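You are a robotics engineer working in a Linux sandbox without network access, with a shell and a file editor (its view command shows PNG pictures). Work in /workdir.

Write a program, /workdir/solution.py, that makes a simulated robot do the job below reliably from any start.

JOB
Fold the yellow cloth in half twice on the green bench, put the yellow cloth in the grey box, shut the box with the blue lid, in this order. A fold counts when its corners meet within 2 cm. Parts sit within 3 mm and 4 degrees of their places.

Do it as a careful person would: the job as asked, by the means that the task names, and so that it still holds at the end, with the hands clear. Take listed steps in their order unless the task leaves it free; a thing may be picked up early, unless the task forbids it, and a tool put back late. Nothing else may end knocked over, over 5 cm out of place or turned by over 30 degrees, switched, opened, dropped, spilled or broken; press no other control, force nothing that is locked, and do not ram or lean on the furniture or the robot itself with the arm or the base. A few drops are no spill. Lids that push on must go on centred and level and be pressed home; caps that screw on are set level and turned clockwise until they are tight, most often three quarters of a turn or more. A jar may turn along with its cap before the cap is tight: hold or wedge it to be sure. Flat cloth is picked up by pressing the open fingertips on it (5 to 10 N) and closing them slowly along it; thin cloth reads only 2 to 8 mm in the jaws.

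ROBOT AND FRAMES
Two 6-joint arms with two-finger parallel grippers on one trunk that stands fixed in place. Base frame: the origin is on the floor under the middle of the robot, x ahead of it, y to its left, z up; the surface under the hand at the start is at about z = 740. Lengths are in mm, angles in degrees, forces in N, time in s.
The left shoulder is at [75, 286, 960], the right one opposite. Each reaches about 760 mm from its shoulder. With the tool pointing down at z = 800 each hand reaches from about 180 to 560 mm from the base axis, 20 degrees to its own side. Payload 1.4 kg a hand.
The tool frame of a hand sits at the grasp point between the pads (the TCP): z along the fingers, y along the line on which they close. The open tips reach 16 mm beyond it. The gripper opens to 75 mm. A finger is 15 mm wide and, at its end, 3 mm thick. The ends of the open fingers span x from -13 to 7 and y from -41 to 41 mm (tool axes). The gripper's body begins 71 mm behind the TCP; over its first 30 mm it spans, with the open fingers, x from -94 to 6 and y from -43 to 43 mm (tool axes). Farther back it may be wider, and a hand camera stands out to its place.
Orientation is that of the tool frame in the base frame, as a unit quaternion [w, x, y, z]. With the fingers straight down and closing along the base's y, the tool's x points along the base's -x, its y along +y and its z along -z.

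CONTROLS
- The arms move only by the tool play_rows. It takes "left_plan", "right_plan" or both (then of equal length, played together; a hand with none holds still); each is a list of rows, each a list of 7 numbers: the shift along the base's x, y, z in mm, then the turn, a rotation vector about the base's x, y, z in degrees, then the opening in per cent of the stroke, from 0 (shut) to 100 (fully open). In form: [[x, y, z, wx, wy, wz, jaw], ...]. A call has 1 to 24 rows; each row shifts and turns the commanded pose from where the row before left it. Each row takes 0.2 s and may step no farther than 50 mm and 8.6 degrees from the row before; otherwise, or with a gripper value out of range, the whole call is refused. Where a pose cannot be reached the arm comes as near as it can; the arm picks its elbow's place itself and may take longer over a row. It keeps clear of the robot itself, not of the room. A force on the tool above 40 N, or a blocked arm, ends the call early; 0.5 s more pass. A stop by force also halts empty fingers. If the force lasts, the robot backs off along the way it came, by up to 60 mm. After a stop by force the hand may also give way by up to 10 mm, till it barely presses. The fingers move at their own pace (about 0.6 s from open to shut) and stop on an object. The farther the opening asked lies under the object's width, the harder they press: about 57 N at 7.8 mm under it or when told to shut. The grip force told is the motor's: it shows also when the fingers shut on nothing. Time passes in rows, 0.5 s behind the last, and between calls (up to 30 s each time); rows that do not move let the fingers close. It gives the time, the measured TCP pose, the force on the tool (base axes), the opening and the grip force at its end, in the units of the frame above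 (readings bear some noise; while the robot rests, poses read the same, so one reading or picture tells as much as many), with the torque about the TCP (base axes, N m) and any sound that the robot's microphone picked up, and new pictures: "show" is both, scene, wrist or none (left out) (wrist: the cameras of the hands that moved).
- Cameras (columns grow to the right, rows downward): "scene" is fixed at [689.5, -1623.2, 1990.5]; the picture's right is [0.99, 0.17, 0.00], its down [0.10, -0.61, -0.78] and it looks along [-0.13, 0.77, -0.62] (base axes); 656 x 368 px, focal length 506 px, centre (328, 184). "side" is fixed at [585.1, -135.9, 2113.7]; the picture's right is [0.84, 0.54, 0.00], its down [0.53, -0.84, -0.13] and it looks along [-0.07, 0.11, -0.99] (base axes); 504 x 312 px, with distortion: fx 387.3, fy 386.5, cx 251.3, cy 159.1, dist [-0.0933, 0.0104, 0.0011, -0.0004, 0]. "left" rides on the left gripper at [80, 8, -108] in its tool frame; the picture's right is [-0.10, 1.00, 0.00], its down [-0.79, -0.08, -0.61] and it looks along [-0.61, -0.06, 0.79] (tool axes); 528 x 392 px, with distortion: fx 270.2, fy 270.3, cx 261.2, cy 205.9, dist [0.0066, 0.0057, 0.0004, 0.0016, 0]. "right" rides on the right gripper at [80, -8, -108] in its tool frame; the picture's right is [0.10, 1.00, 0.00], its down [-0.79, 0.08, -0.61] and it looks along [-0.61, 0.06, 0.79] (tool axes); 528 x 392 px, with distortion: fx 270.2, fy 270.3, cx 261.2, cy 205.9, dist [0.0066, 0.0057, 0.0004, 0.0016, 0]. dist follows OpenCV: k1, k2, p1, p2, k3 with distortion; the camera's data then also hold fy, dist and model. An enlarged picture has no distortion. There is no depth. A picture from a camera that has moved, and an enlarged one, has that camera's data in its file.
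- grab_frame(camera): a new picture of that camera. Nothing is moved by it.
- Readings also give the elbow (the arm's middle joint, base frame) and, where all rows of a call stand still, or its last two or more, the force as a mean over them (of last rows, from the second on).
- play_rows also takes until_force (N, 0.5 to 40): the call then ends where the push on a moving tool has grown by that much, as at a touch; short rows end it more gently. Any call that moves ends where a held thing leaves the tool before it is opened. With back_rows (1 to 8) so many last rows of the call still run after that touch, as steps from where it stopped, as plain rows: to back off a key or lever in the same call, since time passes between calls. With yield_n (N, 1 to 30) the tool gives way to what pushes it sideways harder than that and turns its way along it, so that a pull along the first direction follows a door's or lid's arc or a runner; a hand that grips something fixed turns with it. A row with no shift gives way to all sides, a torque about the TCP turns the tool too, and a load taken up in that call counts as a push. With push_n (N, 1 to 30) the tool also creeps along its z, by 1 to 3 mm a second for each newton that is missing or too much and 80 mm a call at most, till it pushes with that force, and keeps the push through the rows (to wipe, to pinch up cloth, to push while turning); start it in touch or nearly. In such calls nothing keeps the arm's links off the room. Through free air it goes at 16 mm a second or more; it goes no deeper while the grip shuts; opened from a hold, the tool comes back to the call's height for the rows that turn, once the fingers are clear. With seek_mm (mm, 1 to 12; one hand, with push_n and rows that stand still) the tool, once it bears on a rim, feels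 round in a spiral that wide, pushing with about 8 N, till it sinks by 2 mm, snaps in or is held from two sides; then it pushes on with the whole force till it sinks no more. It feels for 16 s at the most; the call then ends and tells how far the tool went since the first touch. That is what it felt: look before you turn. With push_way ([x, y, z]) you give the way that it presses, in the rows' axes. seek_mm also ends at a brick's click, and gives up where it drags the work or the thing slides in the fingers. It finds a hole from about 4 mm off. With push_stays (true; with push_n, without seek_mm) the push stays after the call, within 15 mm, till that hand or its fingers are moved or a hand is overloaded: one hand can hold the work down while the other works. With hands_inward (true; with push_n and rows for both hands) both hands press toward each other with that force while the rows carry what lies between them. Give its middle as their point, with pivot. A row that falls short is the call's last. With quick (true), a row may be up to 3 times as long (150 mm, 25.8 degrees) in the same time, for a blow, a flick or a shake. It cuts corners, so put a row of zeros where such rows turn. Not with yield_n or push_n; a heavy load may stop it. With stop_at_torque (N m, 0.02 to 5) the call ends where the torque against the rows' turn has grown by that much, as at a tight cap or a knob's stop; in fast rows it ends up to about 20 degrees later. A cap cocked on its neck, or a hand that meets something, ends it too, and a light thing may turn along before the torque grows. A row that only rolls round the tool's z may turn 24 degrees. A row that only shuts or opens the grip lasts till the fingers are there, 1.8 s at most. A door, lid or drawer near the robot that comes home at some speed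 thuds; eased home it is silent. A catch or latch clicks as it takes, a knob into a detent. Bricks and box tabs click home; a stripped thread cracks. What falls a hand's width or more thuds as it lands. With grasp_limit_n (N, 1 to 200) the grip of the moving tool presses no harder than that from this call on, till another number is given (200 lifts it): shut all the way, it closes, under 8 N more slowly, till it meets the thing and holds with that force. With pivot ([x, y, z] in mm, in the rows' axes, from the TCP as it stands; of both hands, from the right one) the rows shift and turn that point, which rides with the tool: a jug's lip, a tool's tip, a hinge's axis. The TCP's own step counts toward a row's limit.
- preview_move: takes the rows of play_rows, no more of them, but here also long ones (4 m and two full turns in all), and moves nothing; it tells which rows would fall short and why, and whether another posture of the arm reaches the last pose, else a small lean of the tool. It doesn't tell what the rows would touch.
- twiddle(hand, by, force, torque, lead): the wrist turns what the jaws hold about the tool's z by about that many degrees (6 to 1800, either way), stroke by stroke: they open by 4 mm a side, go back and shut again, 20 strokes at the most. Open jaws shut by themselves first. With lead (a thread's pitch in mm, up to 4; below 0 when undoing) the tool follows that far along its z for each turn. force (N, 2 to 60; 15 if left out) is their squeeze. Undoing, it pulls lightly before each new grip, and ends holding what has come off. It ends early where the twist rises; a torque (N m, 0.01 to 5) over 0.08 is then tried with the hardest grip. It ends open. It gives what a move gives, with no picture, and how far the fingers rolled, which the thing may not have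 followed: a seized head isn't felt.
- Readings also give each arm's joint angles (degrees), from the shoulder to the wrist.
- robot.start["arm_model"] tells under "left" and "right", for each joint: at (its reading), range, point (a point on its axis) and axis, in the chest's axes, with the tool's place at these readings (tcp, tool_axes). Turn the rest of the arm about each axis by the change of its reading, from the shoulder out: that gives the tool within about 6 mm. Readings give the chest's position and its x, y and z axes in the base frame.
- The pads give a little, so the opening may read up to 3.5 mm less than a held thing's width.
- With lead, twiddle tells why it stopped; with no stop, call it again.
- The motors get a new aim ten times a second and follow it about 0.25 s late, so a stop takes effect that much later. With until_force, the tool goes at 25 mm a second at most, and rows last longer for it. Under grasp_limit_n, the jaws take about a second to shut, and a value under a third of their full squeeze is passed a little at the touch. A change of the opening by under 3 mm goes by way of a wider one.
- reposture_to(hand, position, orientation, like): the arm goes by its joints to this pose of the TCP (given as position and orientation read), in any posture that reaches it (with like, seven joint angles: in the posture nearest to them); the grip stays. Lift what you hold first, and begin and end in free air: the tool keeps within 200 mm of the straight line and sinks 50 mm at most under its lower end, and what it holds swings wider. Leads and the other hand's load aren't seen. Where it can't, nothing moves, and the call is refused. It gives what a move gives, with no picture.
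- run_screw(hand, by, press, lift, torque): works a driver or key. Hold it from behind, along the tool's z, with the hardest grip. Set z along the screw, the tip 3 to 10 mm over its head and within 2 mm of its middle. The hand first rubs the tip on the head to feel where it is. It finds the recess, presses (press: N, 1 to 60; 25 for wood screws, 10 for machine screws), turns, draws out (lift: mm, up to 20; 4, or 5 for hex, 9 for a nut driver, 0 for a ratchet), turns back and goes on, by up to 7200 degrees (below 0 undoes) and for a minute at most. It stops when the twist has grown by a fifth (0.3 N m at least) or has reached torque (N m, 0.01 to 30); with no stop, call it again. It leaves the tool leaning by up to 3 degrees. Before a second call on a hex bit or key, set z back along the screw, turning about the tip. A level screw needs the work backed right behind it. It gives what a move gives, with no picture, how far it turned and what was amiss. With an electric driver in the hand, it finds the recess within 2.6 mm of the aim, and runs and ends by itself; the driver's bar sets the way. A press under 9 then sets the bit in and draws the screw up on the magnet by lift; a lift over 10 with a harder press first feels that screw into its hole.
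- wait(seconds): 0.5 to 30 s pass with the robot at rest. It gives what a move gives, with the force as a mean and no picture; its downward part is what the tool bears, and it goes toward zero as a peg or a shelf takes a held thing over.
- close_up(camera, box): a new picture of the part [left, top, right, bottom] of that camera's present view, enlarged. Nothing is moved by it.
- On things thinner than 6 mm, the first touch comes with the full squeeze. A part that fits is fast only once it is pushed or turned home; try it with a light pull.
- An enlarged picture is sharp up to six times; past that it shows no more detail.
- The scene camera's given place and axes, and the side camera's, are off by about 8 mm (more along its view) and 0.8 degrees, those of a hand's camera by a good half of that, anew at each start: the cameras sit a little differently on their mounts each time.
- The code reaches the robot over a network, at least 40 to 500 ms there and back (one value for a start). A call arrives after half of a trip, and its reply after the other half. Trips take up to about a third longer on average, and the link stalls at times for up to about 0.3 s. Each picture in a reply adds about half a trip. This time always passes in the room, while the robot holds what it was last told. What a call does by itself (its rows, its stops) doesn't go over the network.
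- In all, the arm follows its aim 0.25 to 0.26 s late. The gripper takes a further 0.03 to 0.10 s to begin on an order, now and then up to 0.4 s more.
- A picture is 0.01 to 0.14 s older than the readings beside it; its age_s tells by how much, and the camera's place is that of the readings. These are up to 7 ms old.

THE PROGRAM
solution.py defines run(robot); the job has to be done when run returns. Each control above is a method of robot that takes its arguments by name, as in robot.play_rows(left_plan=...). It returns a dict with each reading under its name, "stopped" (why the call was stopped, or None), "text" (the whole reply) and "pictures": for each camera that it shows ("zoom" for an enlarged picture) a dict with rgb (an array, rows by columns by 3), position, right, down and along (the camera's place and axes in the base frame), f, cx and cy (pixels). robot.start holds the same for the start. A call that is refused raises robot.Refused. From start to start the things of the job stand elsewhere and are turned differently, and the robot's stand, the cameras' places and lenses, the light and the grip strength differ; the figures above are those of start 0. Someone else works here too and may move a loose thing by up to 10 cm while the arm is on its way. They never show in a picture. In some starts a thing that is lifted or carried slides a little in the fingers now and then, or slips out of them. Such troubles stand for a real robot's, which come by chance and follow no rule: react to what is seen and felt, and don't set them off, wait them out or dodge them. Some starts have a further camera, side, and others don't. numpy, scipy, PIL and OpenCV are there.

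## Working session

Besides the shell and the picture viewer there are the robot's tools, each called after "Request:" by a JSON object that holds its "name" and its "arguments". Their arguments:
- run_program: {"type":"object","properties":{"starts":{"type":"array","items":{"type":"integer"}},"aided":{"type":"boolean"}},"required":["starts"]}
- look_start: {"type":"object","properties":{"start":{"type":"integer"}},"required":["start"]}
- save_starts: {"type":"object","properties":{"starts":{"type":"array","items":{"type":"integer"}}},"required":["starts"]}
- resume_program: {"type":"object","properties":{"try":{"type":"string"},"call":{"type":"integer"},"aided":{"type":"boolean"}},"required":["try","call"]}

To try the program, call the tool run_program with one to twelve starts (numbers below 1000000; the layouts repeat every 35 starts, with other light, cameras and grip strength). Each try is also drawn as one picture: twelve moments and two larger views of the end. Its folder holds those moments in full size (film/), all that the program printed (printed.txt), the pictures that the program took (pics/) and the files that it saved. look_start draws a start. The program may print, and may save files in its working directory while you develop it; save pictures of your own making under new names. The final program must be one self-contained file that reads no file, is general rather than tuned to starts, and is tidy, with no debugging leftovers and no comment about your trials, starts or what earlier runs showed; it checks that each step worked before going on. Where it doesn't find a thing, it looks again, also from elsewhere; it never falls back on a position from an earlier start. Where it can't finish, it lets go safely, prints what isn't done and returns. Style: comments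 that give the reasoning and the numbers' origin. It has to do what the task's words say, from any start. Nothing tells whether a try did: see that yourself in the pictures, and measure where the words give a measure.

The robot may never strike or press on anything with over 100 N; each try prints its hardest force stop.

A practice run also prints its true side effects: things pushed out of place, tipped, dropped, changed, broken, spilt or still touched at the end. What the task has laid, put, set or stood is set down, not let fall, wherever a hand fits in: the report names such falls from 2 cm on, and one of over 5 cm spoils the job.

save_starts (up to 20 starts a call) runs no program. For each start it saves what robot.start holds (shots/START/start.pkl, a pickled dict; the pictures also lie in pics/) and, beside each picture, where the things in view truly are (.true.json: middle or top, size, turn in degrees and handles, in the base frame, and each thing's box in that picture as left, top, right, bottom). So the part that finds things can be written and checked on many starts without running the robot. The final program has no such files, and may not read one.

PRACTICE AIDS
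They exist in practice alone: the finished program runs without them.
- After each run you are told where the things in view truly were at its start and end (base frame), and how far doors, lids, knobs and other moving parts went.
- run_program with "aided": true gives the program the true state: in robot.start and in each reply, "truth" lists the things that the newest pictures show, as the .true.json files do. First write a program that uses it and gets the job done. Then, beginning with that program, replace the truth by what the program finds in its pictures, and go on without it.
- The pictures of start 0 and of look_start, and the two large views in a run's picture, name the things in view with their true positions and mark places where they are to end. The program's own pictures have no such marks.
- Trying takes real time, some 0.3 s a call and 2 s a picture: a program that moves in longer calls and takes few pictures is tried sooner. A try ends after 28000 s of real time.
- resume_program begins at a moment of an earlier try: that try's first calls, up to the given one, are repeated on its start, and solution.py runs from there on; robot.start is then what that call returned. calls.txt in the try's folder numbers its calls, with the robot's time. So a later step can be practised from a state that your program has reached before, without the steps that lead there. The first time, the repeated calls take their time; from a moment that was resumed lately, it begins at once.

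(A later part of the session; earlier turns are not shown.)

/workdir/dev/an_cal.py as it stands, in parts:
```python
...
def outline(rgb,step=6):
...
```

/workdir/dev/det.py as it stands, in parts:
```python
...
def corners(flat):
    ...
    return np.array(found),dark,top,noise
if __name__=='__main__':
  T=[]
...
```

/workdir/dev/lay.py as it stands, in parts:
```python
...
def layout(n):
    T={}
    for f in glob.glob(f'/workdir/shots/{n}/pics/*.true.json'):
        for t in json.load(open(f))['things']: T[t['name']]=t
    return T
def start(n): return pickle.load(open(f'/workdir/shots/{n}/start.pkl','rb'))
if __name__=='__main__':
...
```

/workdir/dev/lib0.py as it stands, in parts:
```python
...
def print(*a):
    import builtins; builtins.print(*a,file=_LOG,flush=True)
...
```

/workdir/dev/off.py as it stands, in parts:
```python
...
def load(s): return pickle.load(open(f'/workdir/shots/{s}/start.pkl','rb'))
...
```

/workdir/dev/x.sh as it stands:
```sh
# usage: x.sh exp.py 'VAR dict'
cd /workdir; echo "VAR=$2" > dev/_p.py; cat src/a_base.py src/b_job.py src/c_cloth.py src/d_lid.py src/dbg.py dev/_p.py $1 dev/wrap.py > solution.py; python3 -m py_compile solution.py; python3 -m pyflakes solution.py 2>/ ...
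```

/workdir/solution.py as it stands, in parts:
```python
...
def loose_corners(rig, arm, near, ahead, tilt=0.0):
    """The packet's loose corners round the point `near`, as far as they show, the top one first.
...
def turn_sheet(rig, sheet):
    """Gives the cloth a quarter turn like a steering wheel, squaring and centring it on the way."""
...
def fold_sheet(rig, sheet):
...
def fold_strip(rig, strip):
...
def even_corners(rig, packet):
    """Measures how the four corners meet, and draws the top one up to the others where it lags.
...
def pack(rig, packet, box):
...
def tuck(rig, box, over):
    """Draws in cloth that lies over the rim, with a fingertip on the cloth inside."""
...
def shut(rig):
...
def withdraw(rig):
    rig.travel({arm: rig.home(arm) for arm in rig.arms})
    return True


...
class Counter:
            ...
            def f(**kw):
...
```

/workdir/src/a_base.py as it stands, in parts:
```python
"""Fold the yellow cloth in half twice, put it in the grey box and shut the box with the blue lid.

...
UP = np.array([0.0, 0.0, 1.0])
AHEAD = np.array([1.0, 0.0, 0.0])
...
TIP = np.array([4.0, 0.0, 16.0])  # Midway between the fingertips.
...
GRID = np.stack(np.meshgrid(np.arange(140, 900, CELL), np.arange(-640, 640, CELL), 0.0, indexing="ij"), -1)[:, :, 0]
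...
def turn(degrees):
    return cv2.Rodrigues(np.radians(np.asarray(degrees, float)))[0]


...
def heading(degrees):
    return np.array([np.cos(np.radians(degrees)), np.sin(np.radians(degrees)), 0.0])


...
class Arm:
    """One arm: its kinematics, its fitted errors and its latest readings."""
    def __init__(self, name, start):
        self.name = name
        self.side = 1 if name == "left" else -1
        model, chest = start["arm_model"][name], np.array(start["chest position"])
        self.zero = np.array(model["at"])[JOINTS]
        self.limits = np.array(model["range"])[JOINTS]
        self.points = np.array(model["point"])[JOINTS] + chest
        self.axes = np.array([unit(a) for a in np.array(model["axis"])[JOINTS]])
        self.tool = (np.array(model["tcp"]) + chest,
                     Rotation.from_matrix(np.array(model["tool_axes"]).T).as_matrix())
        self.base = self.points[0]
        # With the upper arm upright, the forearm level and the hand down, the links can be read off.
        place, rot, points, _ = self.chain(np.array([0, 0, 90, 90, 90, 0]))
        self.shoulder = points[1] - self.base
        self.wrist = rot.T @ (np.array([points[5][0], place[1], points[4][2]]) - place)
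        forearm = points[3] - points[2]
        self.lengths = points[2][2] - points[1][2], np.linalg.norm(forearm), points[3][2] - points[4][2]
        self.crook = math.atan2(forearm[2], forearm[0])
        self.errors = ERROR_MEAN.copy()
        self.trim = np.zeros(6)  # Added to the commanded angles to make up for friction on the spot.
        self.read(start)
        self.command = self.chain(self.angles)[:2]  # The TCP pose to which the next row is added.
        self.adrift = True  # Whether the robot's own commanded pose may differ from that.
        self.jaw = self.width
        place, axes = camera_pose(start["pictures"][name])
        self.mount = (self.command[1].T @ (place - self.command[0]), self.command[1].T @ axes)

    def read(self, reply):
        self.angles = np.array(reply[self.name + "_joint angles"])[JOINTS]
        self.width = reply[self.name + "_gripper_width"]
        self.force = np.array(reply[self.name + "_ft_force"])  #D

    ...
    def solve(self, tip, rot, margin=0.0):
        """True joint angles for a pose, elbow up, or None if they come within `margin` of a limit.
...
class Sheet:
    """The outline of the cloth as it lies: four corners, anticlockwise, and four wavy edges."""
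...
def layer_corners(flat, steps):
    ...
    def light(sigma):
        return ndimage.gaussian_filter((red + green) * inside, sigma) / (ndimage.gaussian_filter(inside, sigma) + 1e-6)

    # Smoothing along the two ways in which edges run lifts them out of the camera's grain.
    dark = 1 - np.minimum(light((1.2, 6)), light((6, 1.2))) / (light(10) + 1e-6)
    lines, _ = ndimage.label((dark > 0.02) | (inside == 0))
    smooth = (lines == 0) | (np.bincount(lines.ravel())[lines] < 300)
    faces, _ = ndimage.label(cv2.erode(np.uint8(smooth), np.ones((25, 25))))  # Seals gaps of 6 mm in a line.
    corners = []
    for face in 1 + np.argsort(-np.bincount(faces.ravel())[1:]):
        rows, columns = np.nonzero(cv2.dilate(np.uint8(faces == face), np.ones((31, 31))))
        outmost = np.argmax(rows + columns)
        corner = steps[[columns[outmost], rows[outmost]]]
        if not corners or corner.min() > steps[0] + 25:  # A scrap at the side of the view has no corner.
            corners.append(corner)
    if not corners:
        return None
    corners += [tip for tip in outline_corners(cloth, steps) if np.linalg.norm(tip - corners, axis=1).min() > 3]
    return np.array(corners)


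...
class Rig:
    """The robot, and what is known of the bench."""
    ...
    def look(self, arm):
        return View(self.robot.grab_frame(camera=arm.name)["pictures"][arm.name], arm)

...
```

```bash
                poses = grip, carried(grip, lid, end)
                if cost < best[0] and all(arm.reaches(tip + UP * high, rot, 8.0 if tilt < 35 else 4.0)
                                          for tip, rot in poses for high in (0, 65 if square else 35)):
                    best = cost, (yaw, tilt), end
    return best[1:]


def lid_in_hand(rig, arm, hand, lid):
    """The poses of the hand and the held lid now, from earlier ones; the picture shows any slide."""
    if not on_knob(arm):
        rig.places["lid"] = None
        raise Trouble("the lid slipped out of the fingers")
    view = rig.look(arm); keep(view.rgb, "held"); note("expect", carried(lid, hand, arm.pose())[0], arm.width)  #D
    return arm.pose(), trace_slab([rig.look(arm)], LID, carried(lid, hand, arm.pose()), [3, 3, 1.5, 1, 1, 3])[0]


def take_lid(rig, arm, lid, yaw, tilt):
    """Lifts the lid by 20 mm; gives the poses of the hand and the lid."""
    grip = {arm: knob_grip(lid, yaw, tilt)}
    rig.travel(raised(grip, 90), 55)
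    rig.move([shifted(grip, 35 * UP)], 70)
    lid, sides = trace_slab([rig.look(arm)], LID, lid, [5, 5, 1, 0.3, 0.3, 3])
    if sides < 2:
        raise Trouble("the lid has been moved")
    grip = {arm: knob_grip(lid, yaw, tilt)}
    rig.move([shifted(grip, 3 * UP)], 50)
    rig.settle(grip, 1.5)
    rig.hold([arm], [40, 30, 20, 10, 10])  # Over 8 mm under the knob's width gives the full grip.
    show(rig, "knob", [arm], grip)  #D
    if not on_knob(arm):
        raise Trouble("the fingers missed the knob")
    hand = arm.pose()
    relax(rig, shifted(grip, 20 * UP), 40)
    return lid_in_hand(rig, arm, hand, lid)


def bring_lid(rig, arm, hand, lid, goal):
    """Takes the held lid up, then over to 16 mm above the goal; gives the pose that sets it there."""
    height = max(lid[0][2], goal[0][2] + 16)  # Its plug reaches 9 mm under its top.
    start, over = (np.r_[lid[0][:2], height], lid[1]), (np.r_[goal[0][:2], height], goal[1])
    rig.places["lid"] = None
    rig.move([{arm: carried(hand, lid, start)}], 60)
    rig.move([{arm: carried(hand, lid, between(start, over, t))} for t in (0.25, 0.5, 0.75, 1)], 100)
    hand, lid = lid_in_hand(rig, arm, hand, lid)
    rig.places["lid"] = goal
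    return {arm: carried(hand, lid, goal)}


def release_lid(rig, arm, poses):
    rig.move([poses], 40)
    rig.hold([arm], [28, 34, 42, 50, 50])
    arm.trim = np.zeros(6)
    hand = {arm: arm.pose()}
    rig.move([raised(hand, 40), raised(hand, 90)], 70)


def pass_lid(rig, arm, lid):
    """Sets the lid down on free bench in the middle, where both hands reach it."""
    room = rig.room()
    rim = np.array([[a, b, 0] for a in (-1, 0, 1) for b in (-1, 0, 1)]) * LID.half
    sites = [np.array([x, y, rig.bench + LID.top]) for x in range(340, 500, 10) for y in range(-80, 90, 10)]
    site = min(sites, key=lambda site: 3 * max(0, 25 - room(site + rim).min()) + math.hypot(site[0] - 400, site[1]))
    grip, goal = plan_lid(arm, lid, (site, np.eye(3)), False)
    note("relay", site, grip)  #D
    if grip is None:
        raise Trouble("the lid is out of reach")
    poses = bring_lid(rig, arm, *take_lid(rig, arm, lid, *grip), goal)
    rig.move([shifted(poses, 3 * UP)], 40)
    rig.press(poses, 3)
    show(rig, "set", [arm], poses)  #D
    release_lid(rig, arm, poses)


def put_on(rig, lid, grip, goal):
    arm = rig.right
    poses = bring_lid(rig, arm, *take_lid(rig, arm, lid, *grip), goal)
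    rig.move([shifted(poses, 10 * UP)], 30)
    rig.settle(shifted(poses, 10 * UP), 0.7)
    truth(rig, "above")  #D
    rig.press(poses, 5)  # Lightly first, so that the plug finds its way in; then home.
    rig.press(poses, 12)
    show(rig, "home", [arm], poses); truth(rig, "home")  #D
    release_lid(rig, arm, poses)


def seated(lid, box):
    """Whether the lid sits within the task's 3 mm of its place, and well within its 4 degrees."""
    miss = lid[0] - box[0] - UP * LID.depth
    twist = wrap(bearing(lid[1][:, 0]) - bearing(box[1][:, 0]), 90)
    slope = math.degrees(math.acos(min(1.0, lid[1][2, 2])))
    note("seat miss", miss, twist, slope)  #D
    return math.hypot(*miss[:2]) < 3 and abs(miss[2]) < 3 and abs(twist) < 2 and slope < 1.5


def shut(rig):
    guess = rig.places["lid"] or search(rig, lambda views: spot_slab(views, LID, rig.bench + LID.top))
    if guess is None:
        raise Trouble("the lid is not to be seen")
    rig.places["lid"] = guess
    arm, other = rig.arms if guess[0][1] > 110 else rig.arms[::-1]  # The right hand reaches no farther left.
    rig.travel({other: rig.home(other)})
    lid = locate(rig, LID, arm)[0]
    if seated(lid, rig.places["box"]):
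        return True
    grip = None
    if arm is rig.right and lid[0][2] < rig.bench + LID.top + 5:
        box = locate(rig, BOX, arm)[0]
        grip, goal = plan_lid(arm, lid, (box[0] + UP * LID.depth, box[1]), True)
        note("put on", grip)  #D
    # A lid that sits badly on the box is taken off as well, since it hides the rim.
    if grip is None:
        pass_lid(rig, arm, lid)
    else:
        put_on(rig, lid, grip, goal)
    return False


# ----------------------------------------------------------------------------------------- the job

def let_go(rig):
    """Sets down whatever the hands hold, opens them and takes them clear."""
    holding = [arm for arm in rig.arms if arm.holds()]
    if holding:
        drop = max(0.0, min(arm.tip()[2] for arm in holding) - rig.bench - 12)
        rig.follow({arm: [(arm.command[0] - drop * UP, arm.command[1])] for arm in holding}, 40, until_force=15)
    tracks = {}
    for arm in rig.arms:
        arm.trim = np.zeros(6)
        rig.hold([arm], [max(arm.width, jaw) for jaw in (10, 20, 30, 40, 45, 45)])
        lift = max(0.0, rig.bench + 110 - arm.tip()[2])
        tracks[arm] = [(arm.command[0] + [0, aside * arm.side, lift], arm.command[1]) for aside in (0, 50)]
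    rig.follow(tracks, 70)


def withdraw(rig):
    rig.travel({arm: rig.home(arm) for arm in rig.arms})
    return True


def persist(rig, step, rounds):
    """Each round of a step looks first, and says so if it finds its work done; else it acts."""
    for _ in range(rounds):
        try:
            if step(rig):
                return True
        except (Trouble, rig.robot.Refused) as trouble:
            print(f"{step.__name__}: {trouble}")
            note("TROUBLE", step.__name__, trouble)  #D
            let_go(rig)
    return False


def run(robot):
    rig = Rig(robot)
    setup(rig)  #D
    # Each step gets about three times the rounds that it needs when nothing goes wrong.
    steps = [(fold, 12, "fold the cloth in half twice"), (stow, 6, "put the cloth in the box"),
             (shut, 10, "shut the box with the lid")]
    while steps and persist(rig, *steps[0][:2]):
        steps.pop(0)
    persist(rig, withdraw, 3)
    undone = [words for _, _, words in steps]
    if rig.spread is not None and rig.spread > CORNERS_MEET:
        undone.insert(0, f"bring all four corners within 2 cm (the farthest two lie {rig.spread:.0f} mm apart)")
    print("Not done: " + "; ".join(undone) if undone else f"Done; the corners met within {rig.spread:.0f} mm.")
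    note("END", undone, rig.spread)  #D
E
python3 - <<'E'
s=open('/workdir/src/dbg.py').read()
a=s.index("def setup(rig)"); b=s.index("class Done")
s=s[:a]+'''DIAG=0; DRAW=0; FAKE=0; TOP_FORCE=3
def setup(rig):
    robot=rig.robot; begin(rig); V=VAR.get(which(robot),{}); globals().update({**VAR.get('all',{}),**V}); note('VAR',V)
def stop_note(self,commands):
    note("STOPPED", self.reply["time_s"], [k.replace("out of reach, approached as far as the arm can","short")[:105] for k in self.reply["text"].split("\\n") if not re.match("(left|right|chest|time)[_ ][a-z_ ]*:|stops so|.*joints allow", k)], [a.width for a in commands])
'''+s[b:]
a=s.index("D=dict(drag1")
s=s[:a]+'''def tips_image(flat,c):
    f=flat.astype(np.float32); g=f[...,0]+f[...,1]; m=cv2.erode((f[...,0]-f[...,2]>max(15,.3*np.percentile(f[...,0]-f[...,2],90))).astype(np.float32),np.ones((5,5)))
    a,b=(cv2.GaussianBlur(g*m,(0,0),s)/(cv2.GaussianBlur(m,(0,0),s)+1e-6) for s in (1.5,10))
    im=np.dstack([np.clip(170+(a/(b+1e-6)-1)*1500,0,255)*m+60*(1-m)]*3).astype(np.uint8)
    for i,t in enumerate([] if c is None else c): cv2.circle(im,(int((t[0]+50)*4),int((t[1]+50)*4)),8,(255,0,0) if i==0 else (0,255,0),2)
    im=np.ascontiguousarray(im.transpose(1,0,2)[::-1,::-1]); im[10:13,10:90]=255
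    if c is not None: cv2.putText(im,f'{spread(c):.0f}',(10,385),0,1.2,(255,255,0),2)
    return im
def spread(c): return max([np.linalg.norm(a-b) for a in c for b in c],default=0)
def tips_picture(flat,c):
    keep(flat,'tips'); ev_add(tips_image(flat,c))
    if c is not None: note('tips',f'all {spread(c):.0f} low {spread(c[1:]):.0f}',np.round(c).astype(int).tolist())
def box_tips(rig):
    a=rig.right; box,view=locate(rig,BOX,a); B=box[0]-41*UP; R=turn(UP*wrap(bearing(box[1][:,0]),90))
    rows,columns=np.nonzero(ndimage.binary_opening(view.yellow,iterations=1))
    seen=(view.on_level(np.c_[columns,rows],B[2]+4)-B)@R
    reach=seen@heading(45); top=seen[reach>np.percentile(reach,99.9)].mean(0); C=B+R@(top*[1,1,0]-[5,5,-3])
    whole_=rect(rig,a,B,R[:,0],R[:,1],105,.5)
    loose_corners(rig,a,C,R[:,0],-8); ev_add(whole_)
'''
open('/workdir/src/dbg.py','w').write(s)
E
cat > dev/e.py <<'E'
def let_go(rig): raise Done
def stage(rig,n,s):
    if n==4: box_tips(rig); raise Done
E
bash dev/x.sh dev/e.py "{}"
cat > dev/det2.py <<'E'
import os,sys,glob; os.chdir('/tmp'); exec(open('/workdir/solution.py').read()); T=[]
for n in sys.argv[1].split(','):
  for d in sorted(glob.glob(f'/workdir/runs/{n}_*'),key=lambda s:int(s.split('start')[1])):
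    for f in sorted(glob.glob(d+'/z*_tips.png')):
      flat=cv2.imread(f)[...,::-1].copy(); im=tips_image(flat,layer_corners(flat,np.arange(-50,50,.25))); cv2.putText(im,n+'/'+d.split('start')[1],(100,30),0,1,(255,255,255),2); T.append(cv2.resize(im,(200,200),interpolation=cv2.INTER_AREA))
while len(T)%10: T.append(T[0]*0)
cv2.imwrite('/workdir/dev/m.png',np.vstack([np.hstack(T[i:i+10]) for i in range(0,len(T),10)])[...,::-1])
E
python3 dev/det2.py 108,109,110,111
```

```text
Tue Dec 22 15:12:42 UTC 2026
```

View /workdir/dev/m.png

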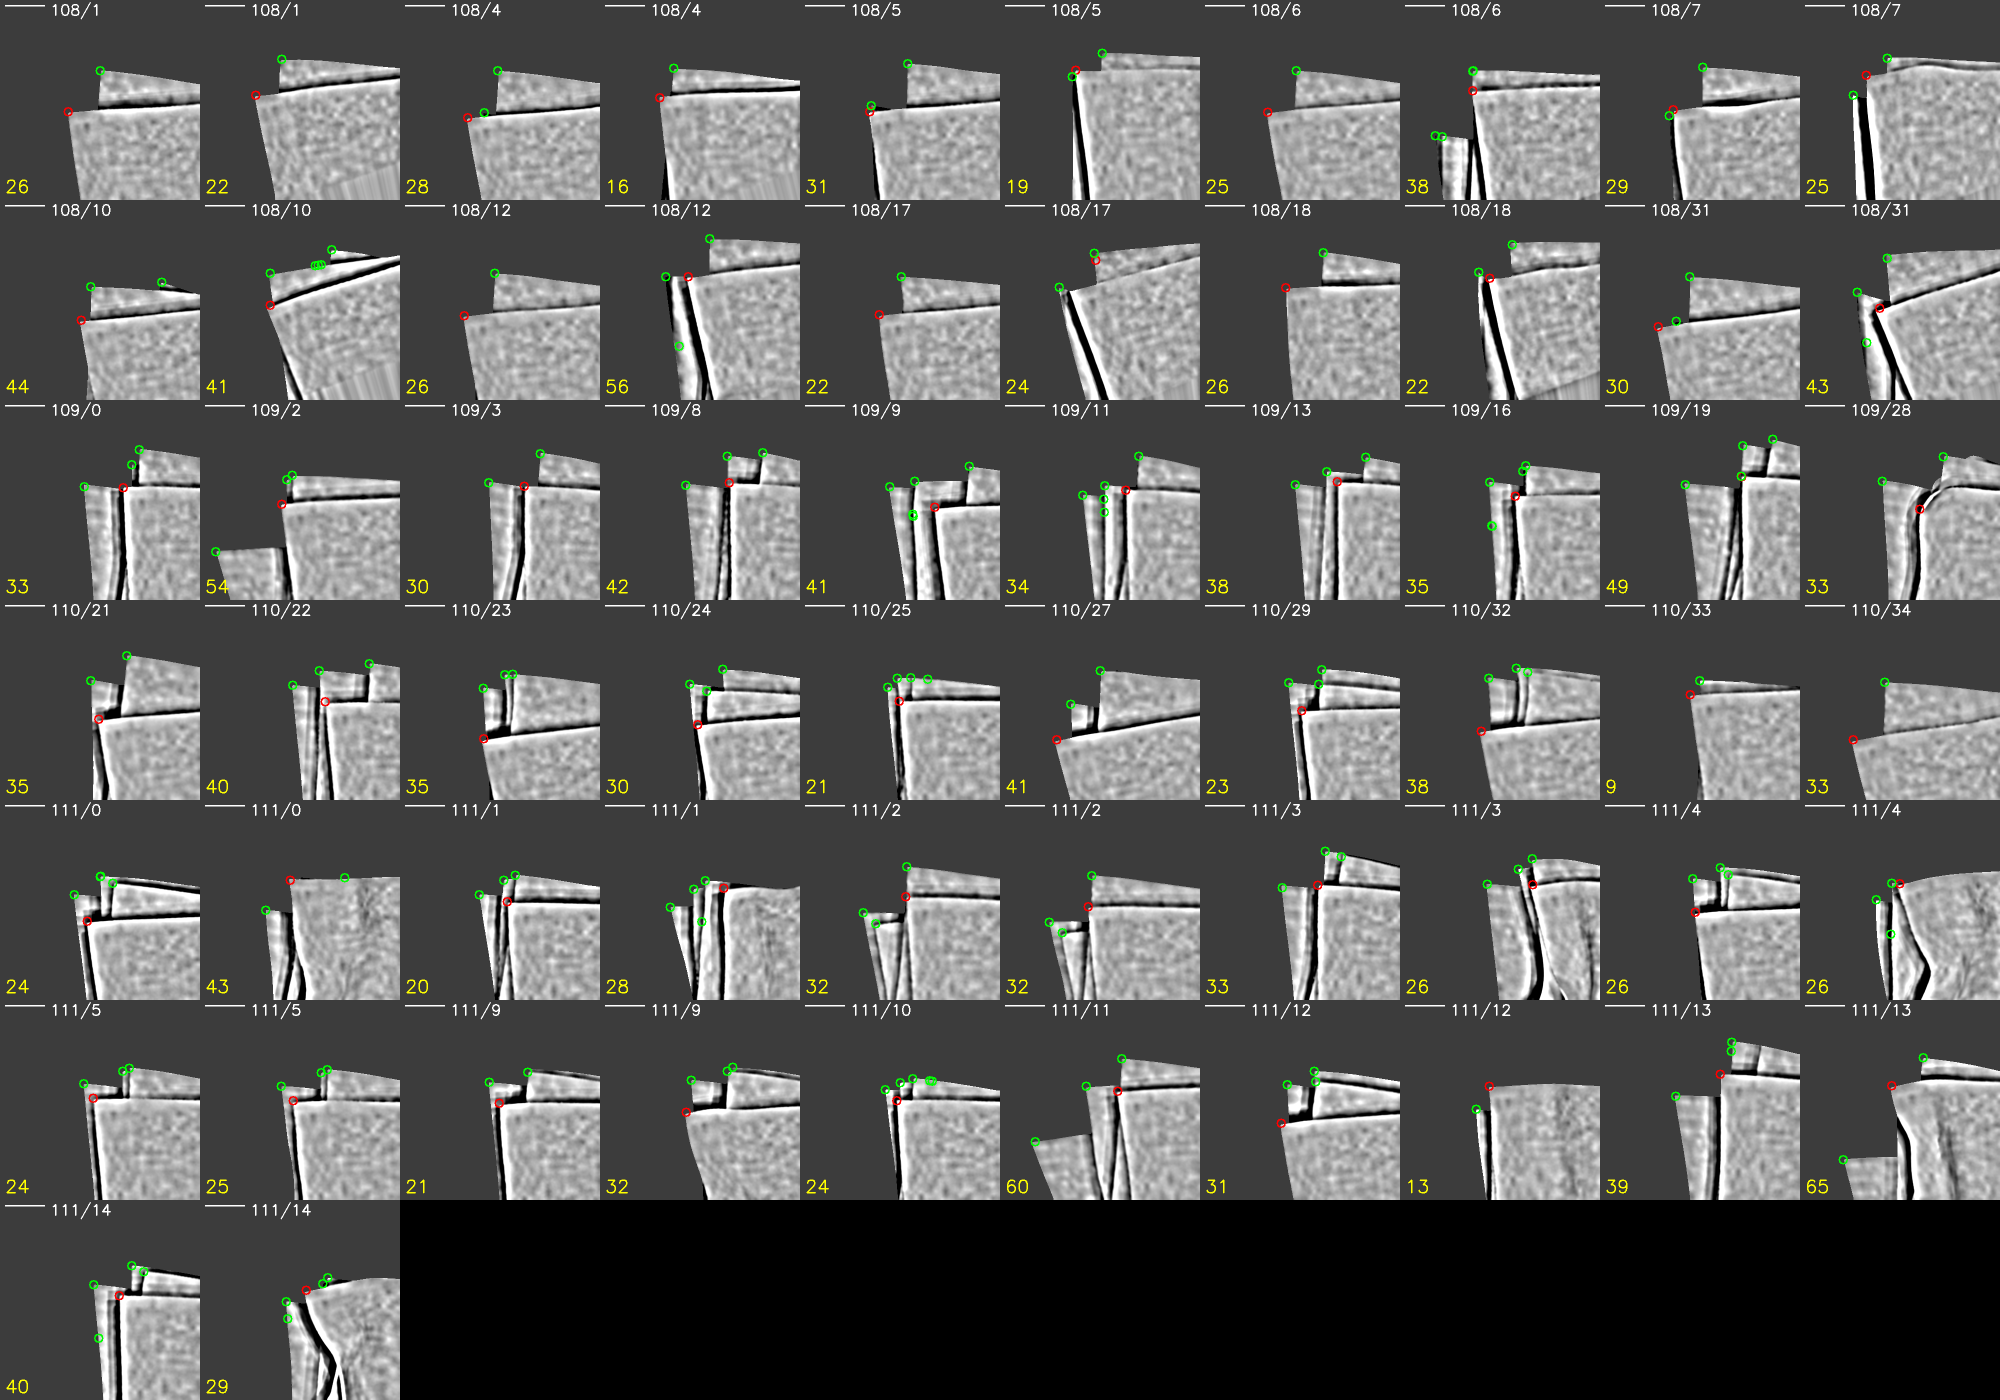

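```bash
cd /workdir; python3 - <<'E'
s=open('src/a_base.py').read()
a=s.index("    corners = []\n    for face in 1 +"); b=s.index("    if not corners:\n        return None")
s=s[:a]+'''    corners = []
    for face in 1 + np.argsort(-np.bincount(faces.ravel())[1:]):
        rows, columns = np.nonzero(cv2.dilate(np.uint8(faces == face), np.ones((31, 31))))
        row, column = max(zip(rows, columns), key=sum)
        # A lower face ends in a corner only if it is stout there and has more cloth beyond it;
        # else it is a sliver that just runs out, or its corner is part of the outline.
        stout = (np.hypot(rows - row, columns - column) < 60).mean() * len(rows) > 2000
        if not corners or (stout and min(row, column) > 100 and cloth[row, min(column + 8, len(steps) - 1)]):
            corners.append(steps[[column, row]])
'''+s[b:]
s=s.replace("(np.hypot(rows - row, columns - column) < 60).mean() * len(rows) > 2000","(np.hypot(rows - row, columns - column) < 60).sum() > 2000  # Of a quarter circle's 2800.")
s=s.replace("        row, column = max(zip(rows, columns), key=sum)\n","        row, column = np.c_[rows, columns][np.argmax(rows + columns)]\n")
open('src/a_base.py','w').write(s)
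E
bash dev/x.sh dev/e.py "{}"; python3 dev/det2.py 110,111
cat > dev/fake.py <<'E'
import os,sys,glob,pickle,json; os.chdir('/tmp'); exec(open('/workdir/solution.py').read())
class Fake:
    class Refused(Exception): pass
    def __init__(s,n):
        s.start=pickle.load(open(f'/workdir/shots/{n}/start.pkl','rb')); s.r=dict(s.start); s.r.update(stopped=None,text='')
        s.arms={k:Arm(k,s.start) for k in('left','right')}; s.floor=2.5
        for a in s.arms.values(): a.errors=a.errors*0
    def play_rows(s,**k):
        for n,a in s.arms.items():
            for row in k.get(n+'_plan',[]):
                assert len(k[n+'_plan'])<=24 and all(type(v) is float for v in row)
                a.command=a.command[0]+row[:3],turn(row[3:6])@a.command[1]; q=a.solve(a.command[0]+a.command[1]@TIP,a.command[1])
                if q is None: print('unreachable row',n,a.command[0]); continue
                s.r[n+'_joint angles']=np.insert(q,2,0).tolist(); s.r[n+'_gripper_width']=max(s.floor,row[6]*.75)
        return dict(s.r)
    def reposture_to(s,**k): return dict(s.r)
    def preview_move(s,**k): return {'text':''}
    def grab_frame(s,camera): return s.start
    def close_up(s,camera,box): return {'pictures':{'zoom':s.start['pictures'][camera]}}
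def mk(n):
    rig=Rig(Fake(n)); t={k['name']:k for f in glob.glob(f'/workdir/shots/{n}/pics/*.true.json') for k in (lambda j:j if isinstance(j,list) else j.get('things',j.get('truth')))(json.load(open(f)))}
    rig.size=303.
    for nm,k,z in (('box','grey box',785),('lid','blue lid',749)): rig.places[nm]=(np.r_[t[k]['centre'][:2],z],turn(UP*t[k]['yaw']))
    rig.free=(GRID[...,0]>t['grey box']['centre'][0]-210)
    for nm,h in (('box',100),('lid',102)):
        p=rig.places[nm]; rig.free&=np.abs(((GRID-p[0])@p[1])[...,:2]).max(-1)>h
    return rig,t
def quad(c,ang,a,b): return Sheet(np.array([c+sa*a/2*heading(ang)+sb*b/2*heading(ang+90) for sa,sb in((-1,-1),(1,-1),(1,1),(-1,1))]),np.zeros((4,5)))
if __name__=='__main__':
  lies_still=lambda *a:True; trace_sheet=lambda v,c,t:Sheet(c,np.zeros((4,5))); edge_shift=lambda *a:0.; trace_slab=lambda v,s,g,sg:(g,4)
  layer_corners=lambda f,s:np.array([[-15,5],[8,-5],[0,10.]]); _loc=locate; locate=lambda rig,slab,arm:(rig.places[slab.name],rig.look(arm)); _fl=flaps; flaps=lambda *a:(_fl(*a),[125,125])[1]
  for n in map(int,sys.argv[1:]):
    rig,t=mk(n); c=np.r_[t['yellow cloth']['centre'][:2],740.]
    try:
      turn_sheet(rig,quad(c,5,303,303)); fold_sheet(rig,quad(rig.places['cloth'],0,303,303)); fold_strip(rig,quad(rig.places['cloth'],-45,150,303))
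      pk=quad(rig.places['cloth'],0,152,152); even_corners(rig,pk); FAKE=n%2; pack(rig,pk,rig.places['box']); B=rig.places['box'][0]
      loose_corners(rig,rig.right,B+[70,70,-38],AHEAD,-8); tuck(rig,rig.places['box'],np.array([0,99,0.]))
      rig.robot.floor=27; print(n,[shut(rig) for _ in range(3)],rig.spread); withdraw(rig)
    except Trouble as e:
      import traceback; print(n,e,[f.name for f in traceback.extract_tb(e.__traceback__)])
E
time python3 dev/fake.py 0 6 10 11 17 27; grep -h "^top" /tmp/log.txt | uniq -c
```

```text
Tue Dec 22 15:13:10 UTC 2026
0 [False, False, True] 25.079872407968853
6 [False, False, True] 25.079872407968907
10 [False, False, True] 25.079872407968853
11 [False, False, True] 25.079872407968853
17 [False, False, True] 25.079872407968907
27 [False, False, True] 25.07987240796891
     24 top left 33 21.0 2.5
real	0m9.920s
user	0m13.528s
sys	0m0.395s
```

View /workdir/dev/m.png

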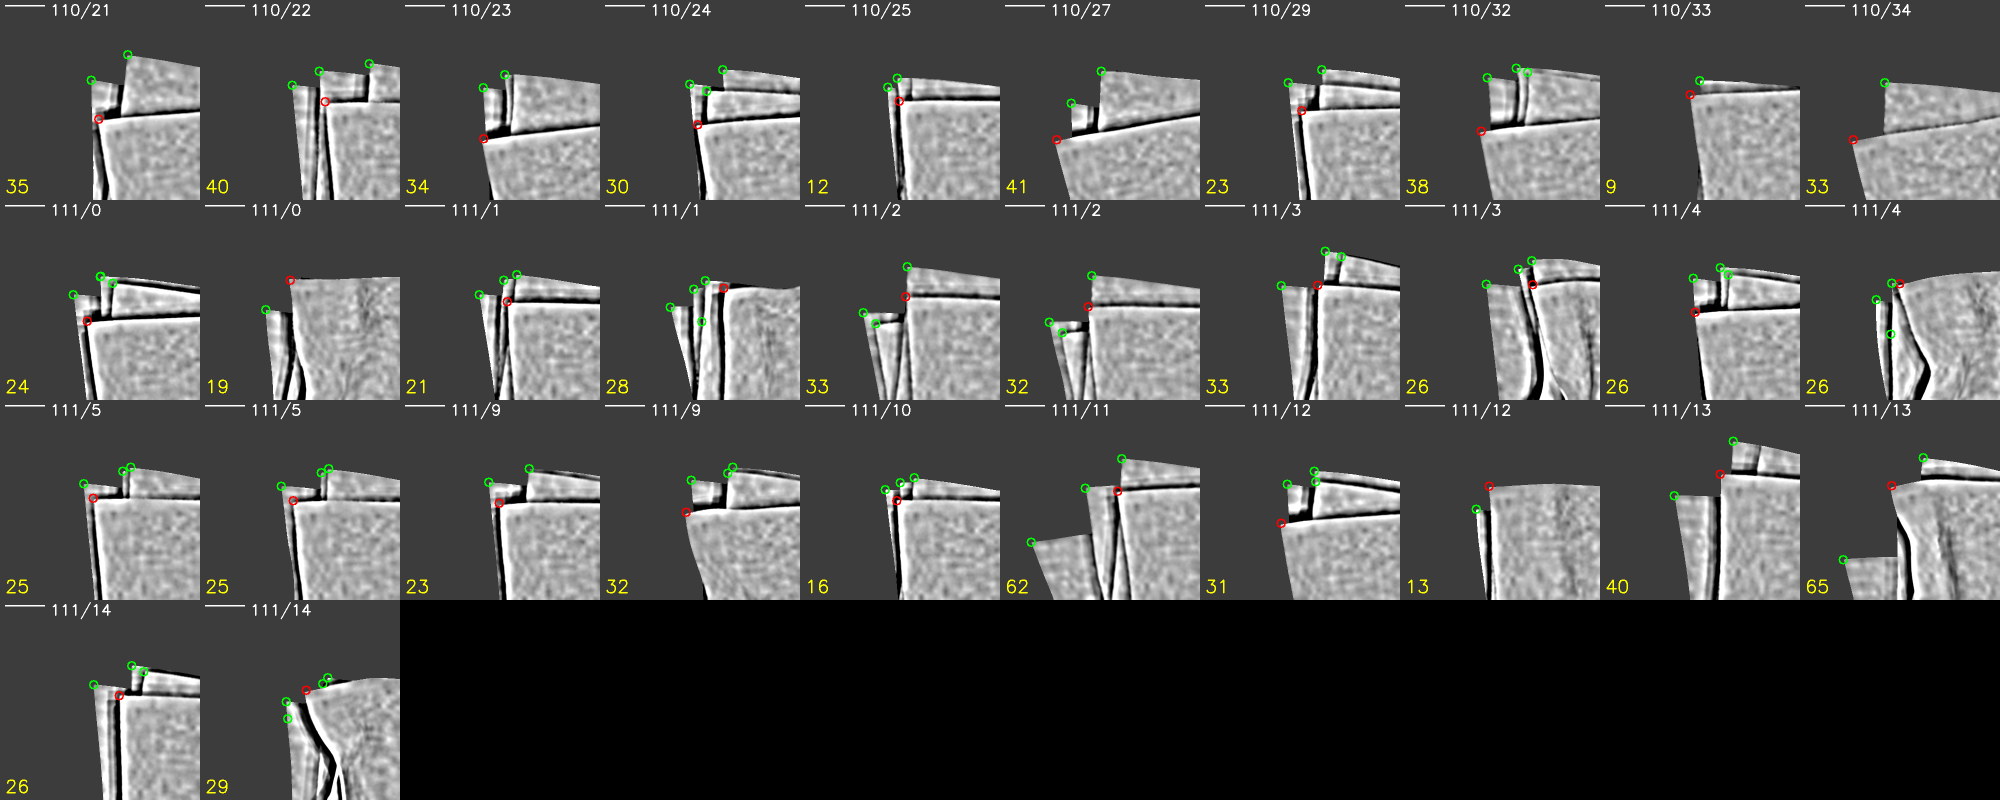

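```bash
cd /workdir; python3 - <<'E'
s=open('src/a_base.py').read()
s=s.replace("stout = (np.hypot(rows - row, columns - column) < 60).sum() > 2000  # Of a quarter circle's 2800.","stout = ((rows > row - 44) & (columns > column - 44)).sum() > 0.85 * 44 ** 2")
open('src/a_base.py','w').write(s)
E
bash dev/x.sh dev/e.py "{15:{}, 26:dict(TOP_SPOT=(30,38)), 27:dict(FAKE=1), 16:dict(TOP_SPOT=(30,38),DIAG=20), 17:dict(DIAG=20), 18:dict(DIAG=-20,TOP_SPOT=(30,38)), 19:dict(DIAG=-20), 20:dict(STRIP_PUSH=4,TOP_SPOT=(30,38)), 21:dict(STRIP_PUSH=4,FAKE=1), 22:dict(STRIP_YAWS=(8,14),TOP_SPOT=(30,38)), 23:dict(STRIP_YAWS=(8,14)), 30:dict(STRIP_ALONG=(0,0),TOP_SPOT=(30,38))}"
```

```text
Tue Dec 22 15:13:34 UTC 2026
```

Request:
{"name": "run_program", "arguments": {"starts": [15,16,17,18,19,20,21,22,23,26,27,30], "aided": true}}

```text
start 15: the program ran to its end; ended at 247 s after 138 calls; force stops 0; side effects: none; picture: runs/112_start15/film.png
truly, at the start (base frame, mm): yellow cloth middle [434.0, -15.0, 741.0]; green bench top [599.0, 0.0, 740.0], turned -90.0 degrees; box top [450.0, -320.0, 744.0], turned -90.0 degrees; blue lid middle [448.0, 346.0, 758.0], turned -45.0 degrees; grey box middle [450.0, -320.0, 762.0], turned -90.0 degrees
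truly, at the end (base frame, mm): yellow cloth middle [439.0, -315.0, 751.0]; green bench top [599.0, 0.0, 740.0], turned -90.0 degrees; box top [450.0, -320.0, 744.0], turned -90.0 degrees; blue lid middle [448.0, 346.0, 758.0], turned -45.0 degrees; grey box middle [450.0, -320.0, 762.0], turned -90.0 degrees

start 16: the program ran to its end; ended at 238 s after 150 calls; force stops 0; side effects: none; picture: runs/112_start16/film.png
truly, at the start (base frame, mm): yellow cloth middle [424.0, -136.0, 741.0]; green bench top [549.0, -100.0, 740.0], turned -90.0 degrees; box top [400.0, -420.0, 744.0], turned -90.0 degrees; blue lid middle [404.0, 256.0, 758.0], turned 85.0 degrees; grey box middle [400.0, -420.0, 762.0], turned -90.0 degrees
truly, at the end (base frame, mm): yellow cloth middle [386.0, -410.0, 750.0]; green bench top [549.0, -100.0, 740.0], turned -90.0 degrees; box top [400.0, -420.0, 744.0], turned -90.0 degrees; blue lid middle [404.0, 256.0, 758.0], turned 85.0 degrees; grey box middle [400.0, -420.0, 762.0], turned -90.0 degrees

start 17: the program ran to its end; ended at 312 s after 142 calls; force stops 0; side effects: none; picture: runs/112_start17/film.png
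truly, at the start (base frame, mm): yellow cloth middle [499.0, -89.0, 741.0]; green bench top [699.0, -50.0, 740.0], turned -90.0 degrees; box top [550.0, -370.0, 744.0], turned -90.0 degrees; blue lid middle [532.0, 323.0, 758.0], turned -155.0 degrees; grey box middle [550.0, -370.0, 762.0], turned -90.0 degrees
truly, at the end (base frame, mm): yellow cloth middle [466.0, -54.0, 745.0]; green bench top [699.0, -50.0, 740.0], turned -90.0 degrees; box top [550.0, -370.0, 744.0], turned -90.0 degrees; blue lid middle [532.0, 323.0, 758.0], turned -155.0 degrees; grey box middle [550.0, -370.0, 762.0], turned -90.0 degrees
fold: the corners of the cloth are not where they were

start 18: the program ran to its end; ended at 261 s after 161 calls; force stops 0; side effects: none; picture: runs/112_start18/film.png
truly, at the start (base frame, mm): yellow cloth middle [547.0, -85.0, 741.0]; green bench top [649.0, -50.0, 740.0], turned -90.0 degrees; box top [500.0, -370.0, 744.0], turned -90.0 degrees; blue lid middle [544.0, 221.0, 758.0], turned 85.0 degrees; grey box middle [500.0, -370.0, 762.0], turned -90.0 degrees
truly, at the end (base frame, mm): yellow cloth middle [492.0, -361.0, 751.0]; green bench top [649.0, -50.0, 740.0], turned -90.0 degrees; box top [500.0, -370.0, 744.0], turned -90.0 degrees; blue lid middle [544.0, 221.0, 758.0], turned 85.0 degrees; grey box middle [500.0, -370.0, 762.0], turned -90.0 degrees

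start 19: the program ran to its end; ended at 181 s after 124 calls; force stops 0; side effects: none; picture: runs/112_start19/film.png
truly, at the start (base frame, mm): yellow cloth middle [464.0, -10.0, 741.0]; green bench top [649.0, -50.0, 740.0], turned -90.0 degrees; box top [500.0, -370.0, 744.0], turned -90.0 degrees; blue lid middle [498.0, 382.0, 758.0], turned -126.0 degrees; grey box middle [500.0, -370.0, 762.0], turned -90.0 degrees
truly, at the end (base frame, mm): yellow cloth middle [499.0, -366.0, 749.0]; green bench top [649.0, -50.0, 740.0], turned -90.0 degrees; box top [500.0, -370.0, 744.0], turned -90.0 degrees; blue lid middle [498.0, 382.0, 758.0], turned -126.0 degrees; grey box middle [500.0, -370.0, 762.0], turned -90.0 degrees

start 20: the program ran to its end; ended at 314 s after 168 calls; force stops 0; side effects: none; picture: runs/112_start20/film.png
truly, at the start (base frame, mm): yellow cloth middle [449.0, 33.0, 741.0]; green bench top [549.0, 0.0, 740.0], turned -90.0 degrees; box top [400.0, -320.0, 744.0], turned -90.0 degrees; blue lid middle [538.0, 372.0, 758.0], turned 163.0 degrees; grey box middle [400.0, -320.0, 762.0], turned -90.0 degrees
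truly, at the end (base frame, mm): yellow cloth middle [402.0, -312.0, 750.0]; green bench top [549.0, 0.0, 740.0], turned -90.0 degrees; box top [400.0, -320.0, 744.0], turned -90.0 degrees; blue lid middle [538.0, 372.0, 758.0], turned 163.0 degrees; grey box middle [400.0, -320.0, 762.0], turned -90.0 degrees

start 21: the program ran to its end; ended at 259 s after 157 calls; force stops 0; side effects: none; picture: runs/112_start21/film.png
truly, at the start (base frame, mm): yellow cloth middle [493.0, -42.0, 741.0]; green bench top [599.0, 0.0, 740.0], turned -90.0 degrees; box top [450.0, -320.0, 744.0], turned -90.0 degrees; blue lid middle [443.0, 329.0, 758.0], turned 66.0 degrees; grey box middle [450.0, -320.0, 762.0], turned -90.0 degrees
truly, at the end (base frame, mm): yellow cloth middle [442.0, -313.0, 751.0]; green bench top [599.0, 0.0, 740.0], turned -90.0 degrees; box top [450.0, -320.0, 744.0], turned -90.0 degrees; blue lid middle [443.0, 329.0, 758.0], turned 66.0 degrees; grey box middle [450.0, -320.0, 762.0], turned -90.0 degrees

start 22: the program ran to its end; ended at 219 s after 126 calls; force stops 0; side effects: none; picture: runs/112_start22/film.png
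truly, at the start (base frame, mm): yellow cloth middle [412.0, -37.0, 741.0]; green bench top [549.0, -50.0, 740.0], turned -90.0 degrees; box top [400.0, -370.0, 744.0], turned -90.0 degrees; blue lid middle [371.0, 266.0, 758.0], turned 139.0 degrees; grey box middle [400.0, -370.0, 762.0], turned -90.0 degrees
truly, at the end (base frame, mm): yellow cloth middle [442.0, -58.0, 744.0]; green bench top [549.0, -50.0, 740.0], turned -90.0 degrees; box top [400.0, -370.0, 744.0], turned -90.0 degrees; blue lid middle [371.0, 266.0, 758.0], turned 139.0 degrees; grey box middle [400.0, -370.0, 762.0], turned -90.0 degrees
fold: the corners of the cloth are not where they were

start 23: the program ran to its end; ended at 246 s after 139 calls; force stops 0; side effects: none; picture: runs/112_start23/film.png
truly, at the start (base frame, mm): yellow cloth middle [369.0, -37.0, 741.0]; green bench top [549.0, -50.0, 740.0], turned -90.0 degrees; box top [400.0, -370.0, 744.0], turned -90.0 degrees; blue lid middle [507.0, 324.0, 758.0], turned 144.0 degrees; grey box middle [400.0, -370.0, 762.0], turned -90.0 degrees
truly, at the end (base frame, mm): yellow cloth middle [401.0, -331.0, 757.0]; green bench top [549.0, -50.0, 740.0], turned -90.0 degrees; box top [400.0, -370.0, 744.0], turned -90.0 degrees; blue lid middle [507.0, 324.0, 758.0], turned 144.0 degrees; grey box middle [400.0, -370.0, 762.0], turned -90.0 degrees

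start 26: the program ran to its end; ended at 239 s after 126 calls; force stops 0; side effects: none; picture: runs/112_start26/film.png
truly, at the start (base frame, mm): yellow cloth middle [469.0, -140.0, 741.0]; green bench top [649.0, -100.0, 740.0], turned -90.0 degrees; box top [500.0, -420.0, 744.0], turned -90.0 degrees; blue lid middle [509.0, 220.0, 758.0], turned 61.0 degrees; grey box middle [500.0, -420.0, 762.0], turned -90.0 degrees
truly, at the end (base frame, mm): yellow cloth middle [490.0, -381.0, 758.0]; green bench top [649.0, -100.0, 740.0], turned -90.0 degrees; box top [500.0, -420.0, 744.0], turned -90.0 degrees; blue lid middle [509.0, 220.0, 758.0], turned 61.0 degrees; grey box middle [500.0, -420.0, 762.0], turned -90.0 degrees
stow: the corners of the cloth are not where they were

start 27: the program ran to its end; ended at 85 s after 60 calls; force stops 0; side effects: none; picture: runs/112_start27/film.png
truly, at the start (base frame, mm): yellow cloth middle [583.0, 47.0, 741.0]; green bench top [699.0, 50.0, 740.0], turned -90.0 degrees; box top [550.0, -270.0, 744.0], turned -90.0 degrees; blue lid middle [559.0, 362.0, 758.0], turned 145.0 degrees; grey box middle [550.0, -270.0, 762.0], turned -90.0 degrees
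truly, at the end (base frame, mm): yellow cloth middle [444.0, 53.0, 739.0]; green bench top [699.0, 50.0, 740.0], turned -90.0 degrees; box top [550.0, -270.0, 744.0], turned -90.0 degrees; blue lid middle [559.0, 362.0, 758.0], turned 145.0 degrees; grey box middle [550.0, -270.0, 762.0], turned -90.0 degrees
fold: the fingers did not get the middle of the cloth

start 30: the program ran to its end; ended at 231 s after 139 calls; force stops 0; side effects: none; picture: runs/112_start30/film.png
truly, at the start (base frame, mm): yellow cloth middle [489.0, -28.0, 741.0]; green bench top [599.0, 0.0, 740.0], turned -90.0 degrees; box top [450.0, -320.0, 744.0], turned -90.0 degrees; blue lid middle [411.0, 296.0, 758.0], turned -77.0 degrees; grey box middle [450.0, -320.0, 762.0], turned -90.0 degrees
truly, at the end (base frame, mm): yellow cloth middle [444.0, -318.0, 751.0]; green bench top [599.0, 0.0, 740.0], turned -90.0 degrees; box top [450.0, -320.0, 744.0], turned -90.0 degrees; blue lid middle [476.0, 371.0, 758.0], turned -76.0 degrees; grey box middle [450.0, -320.0, 762.0], turned -90.0 degrees
```

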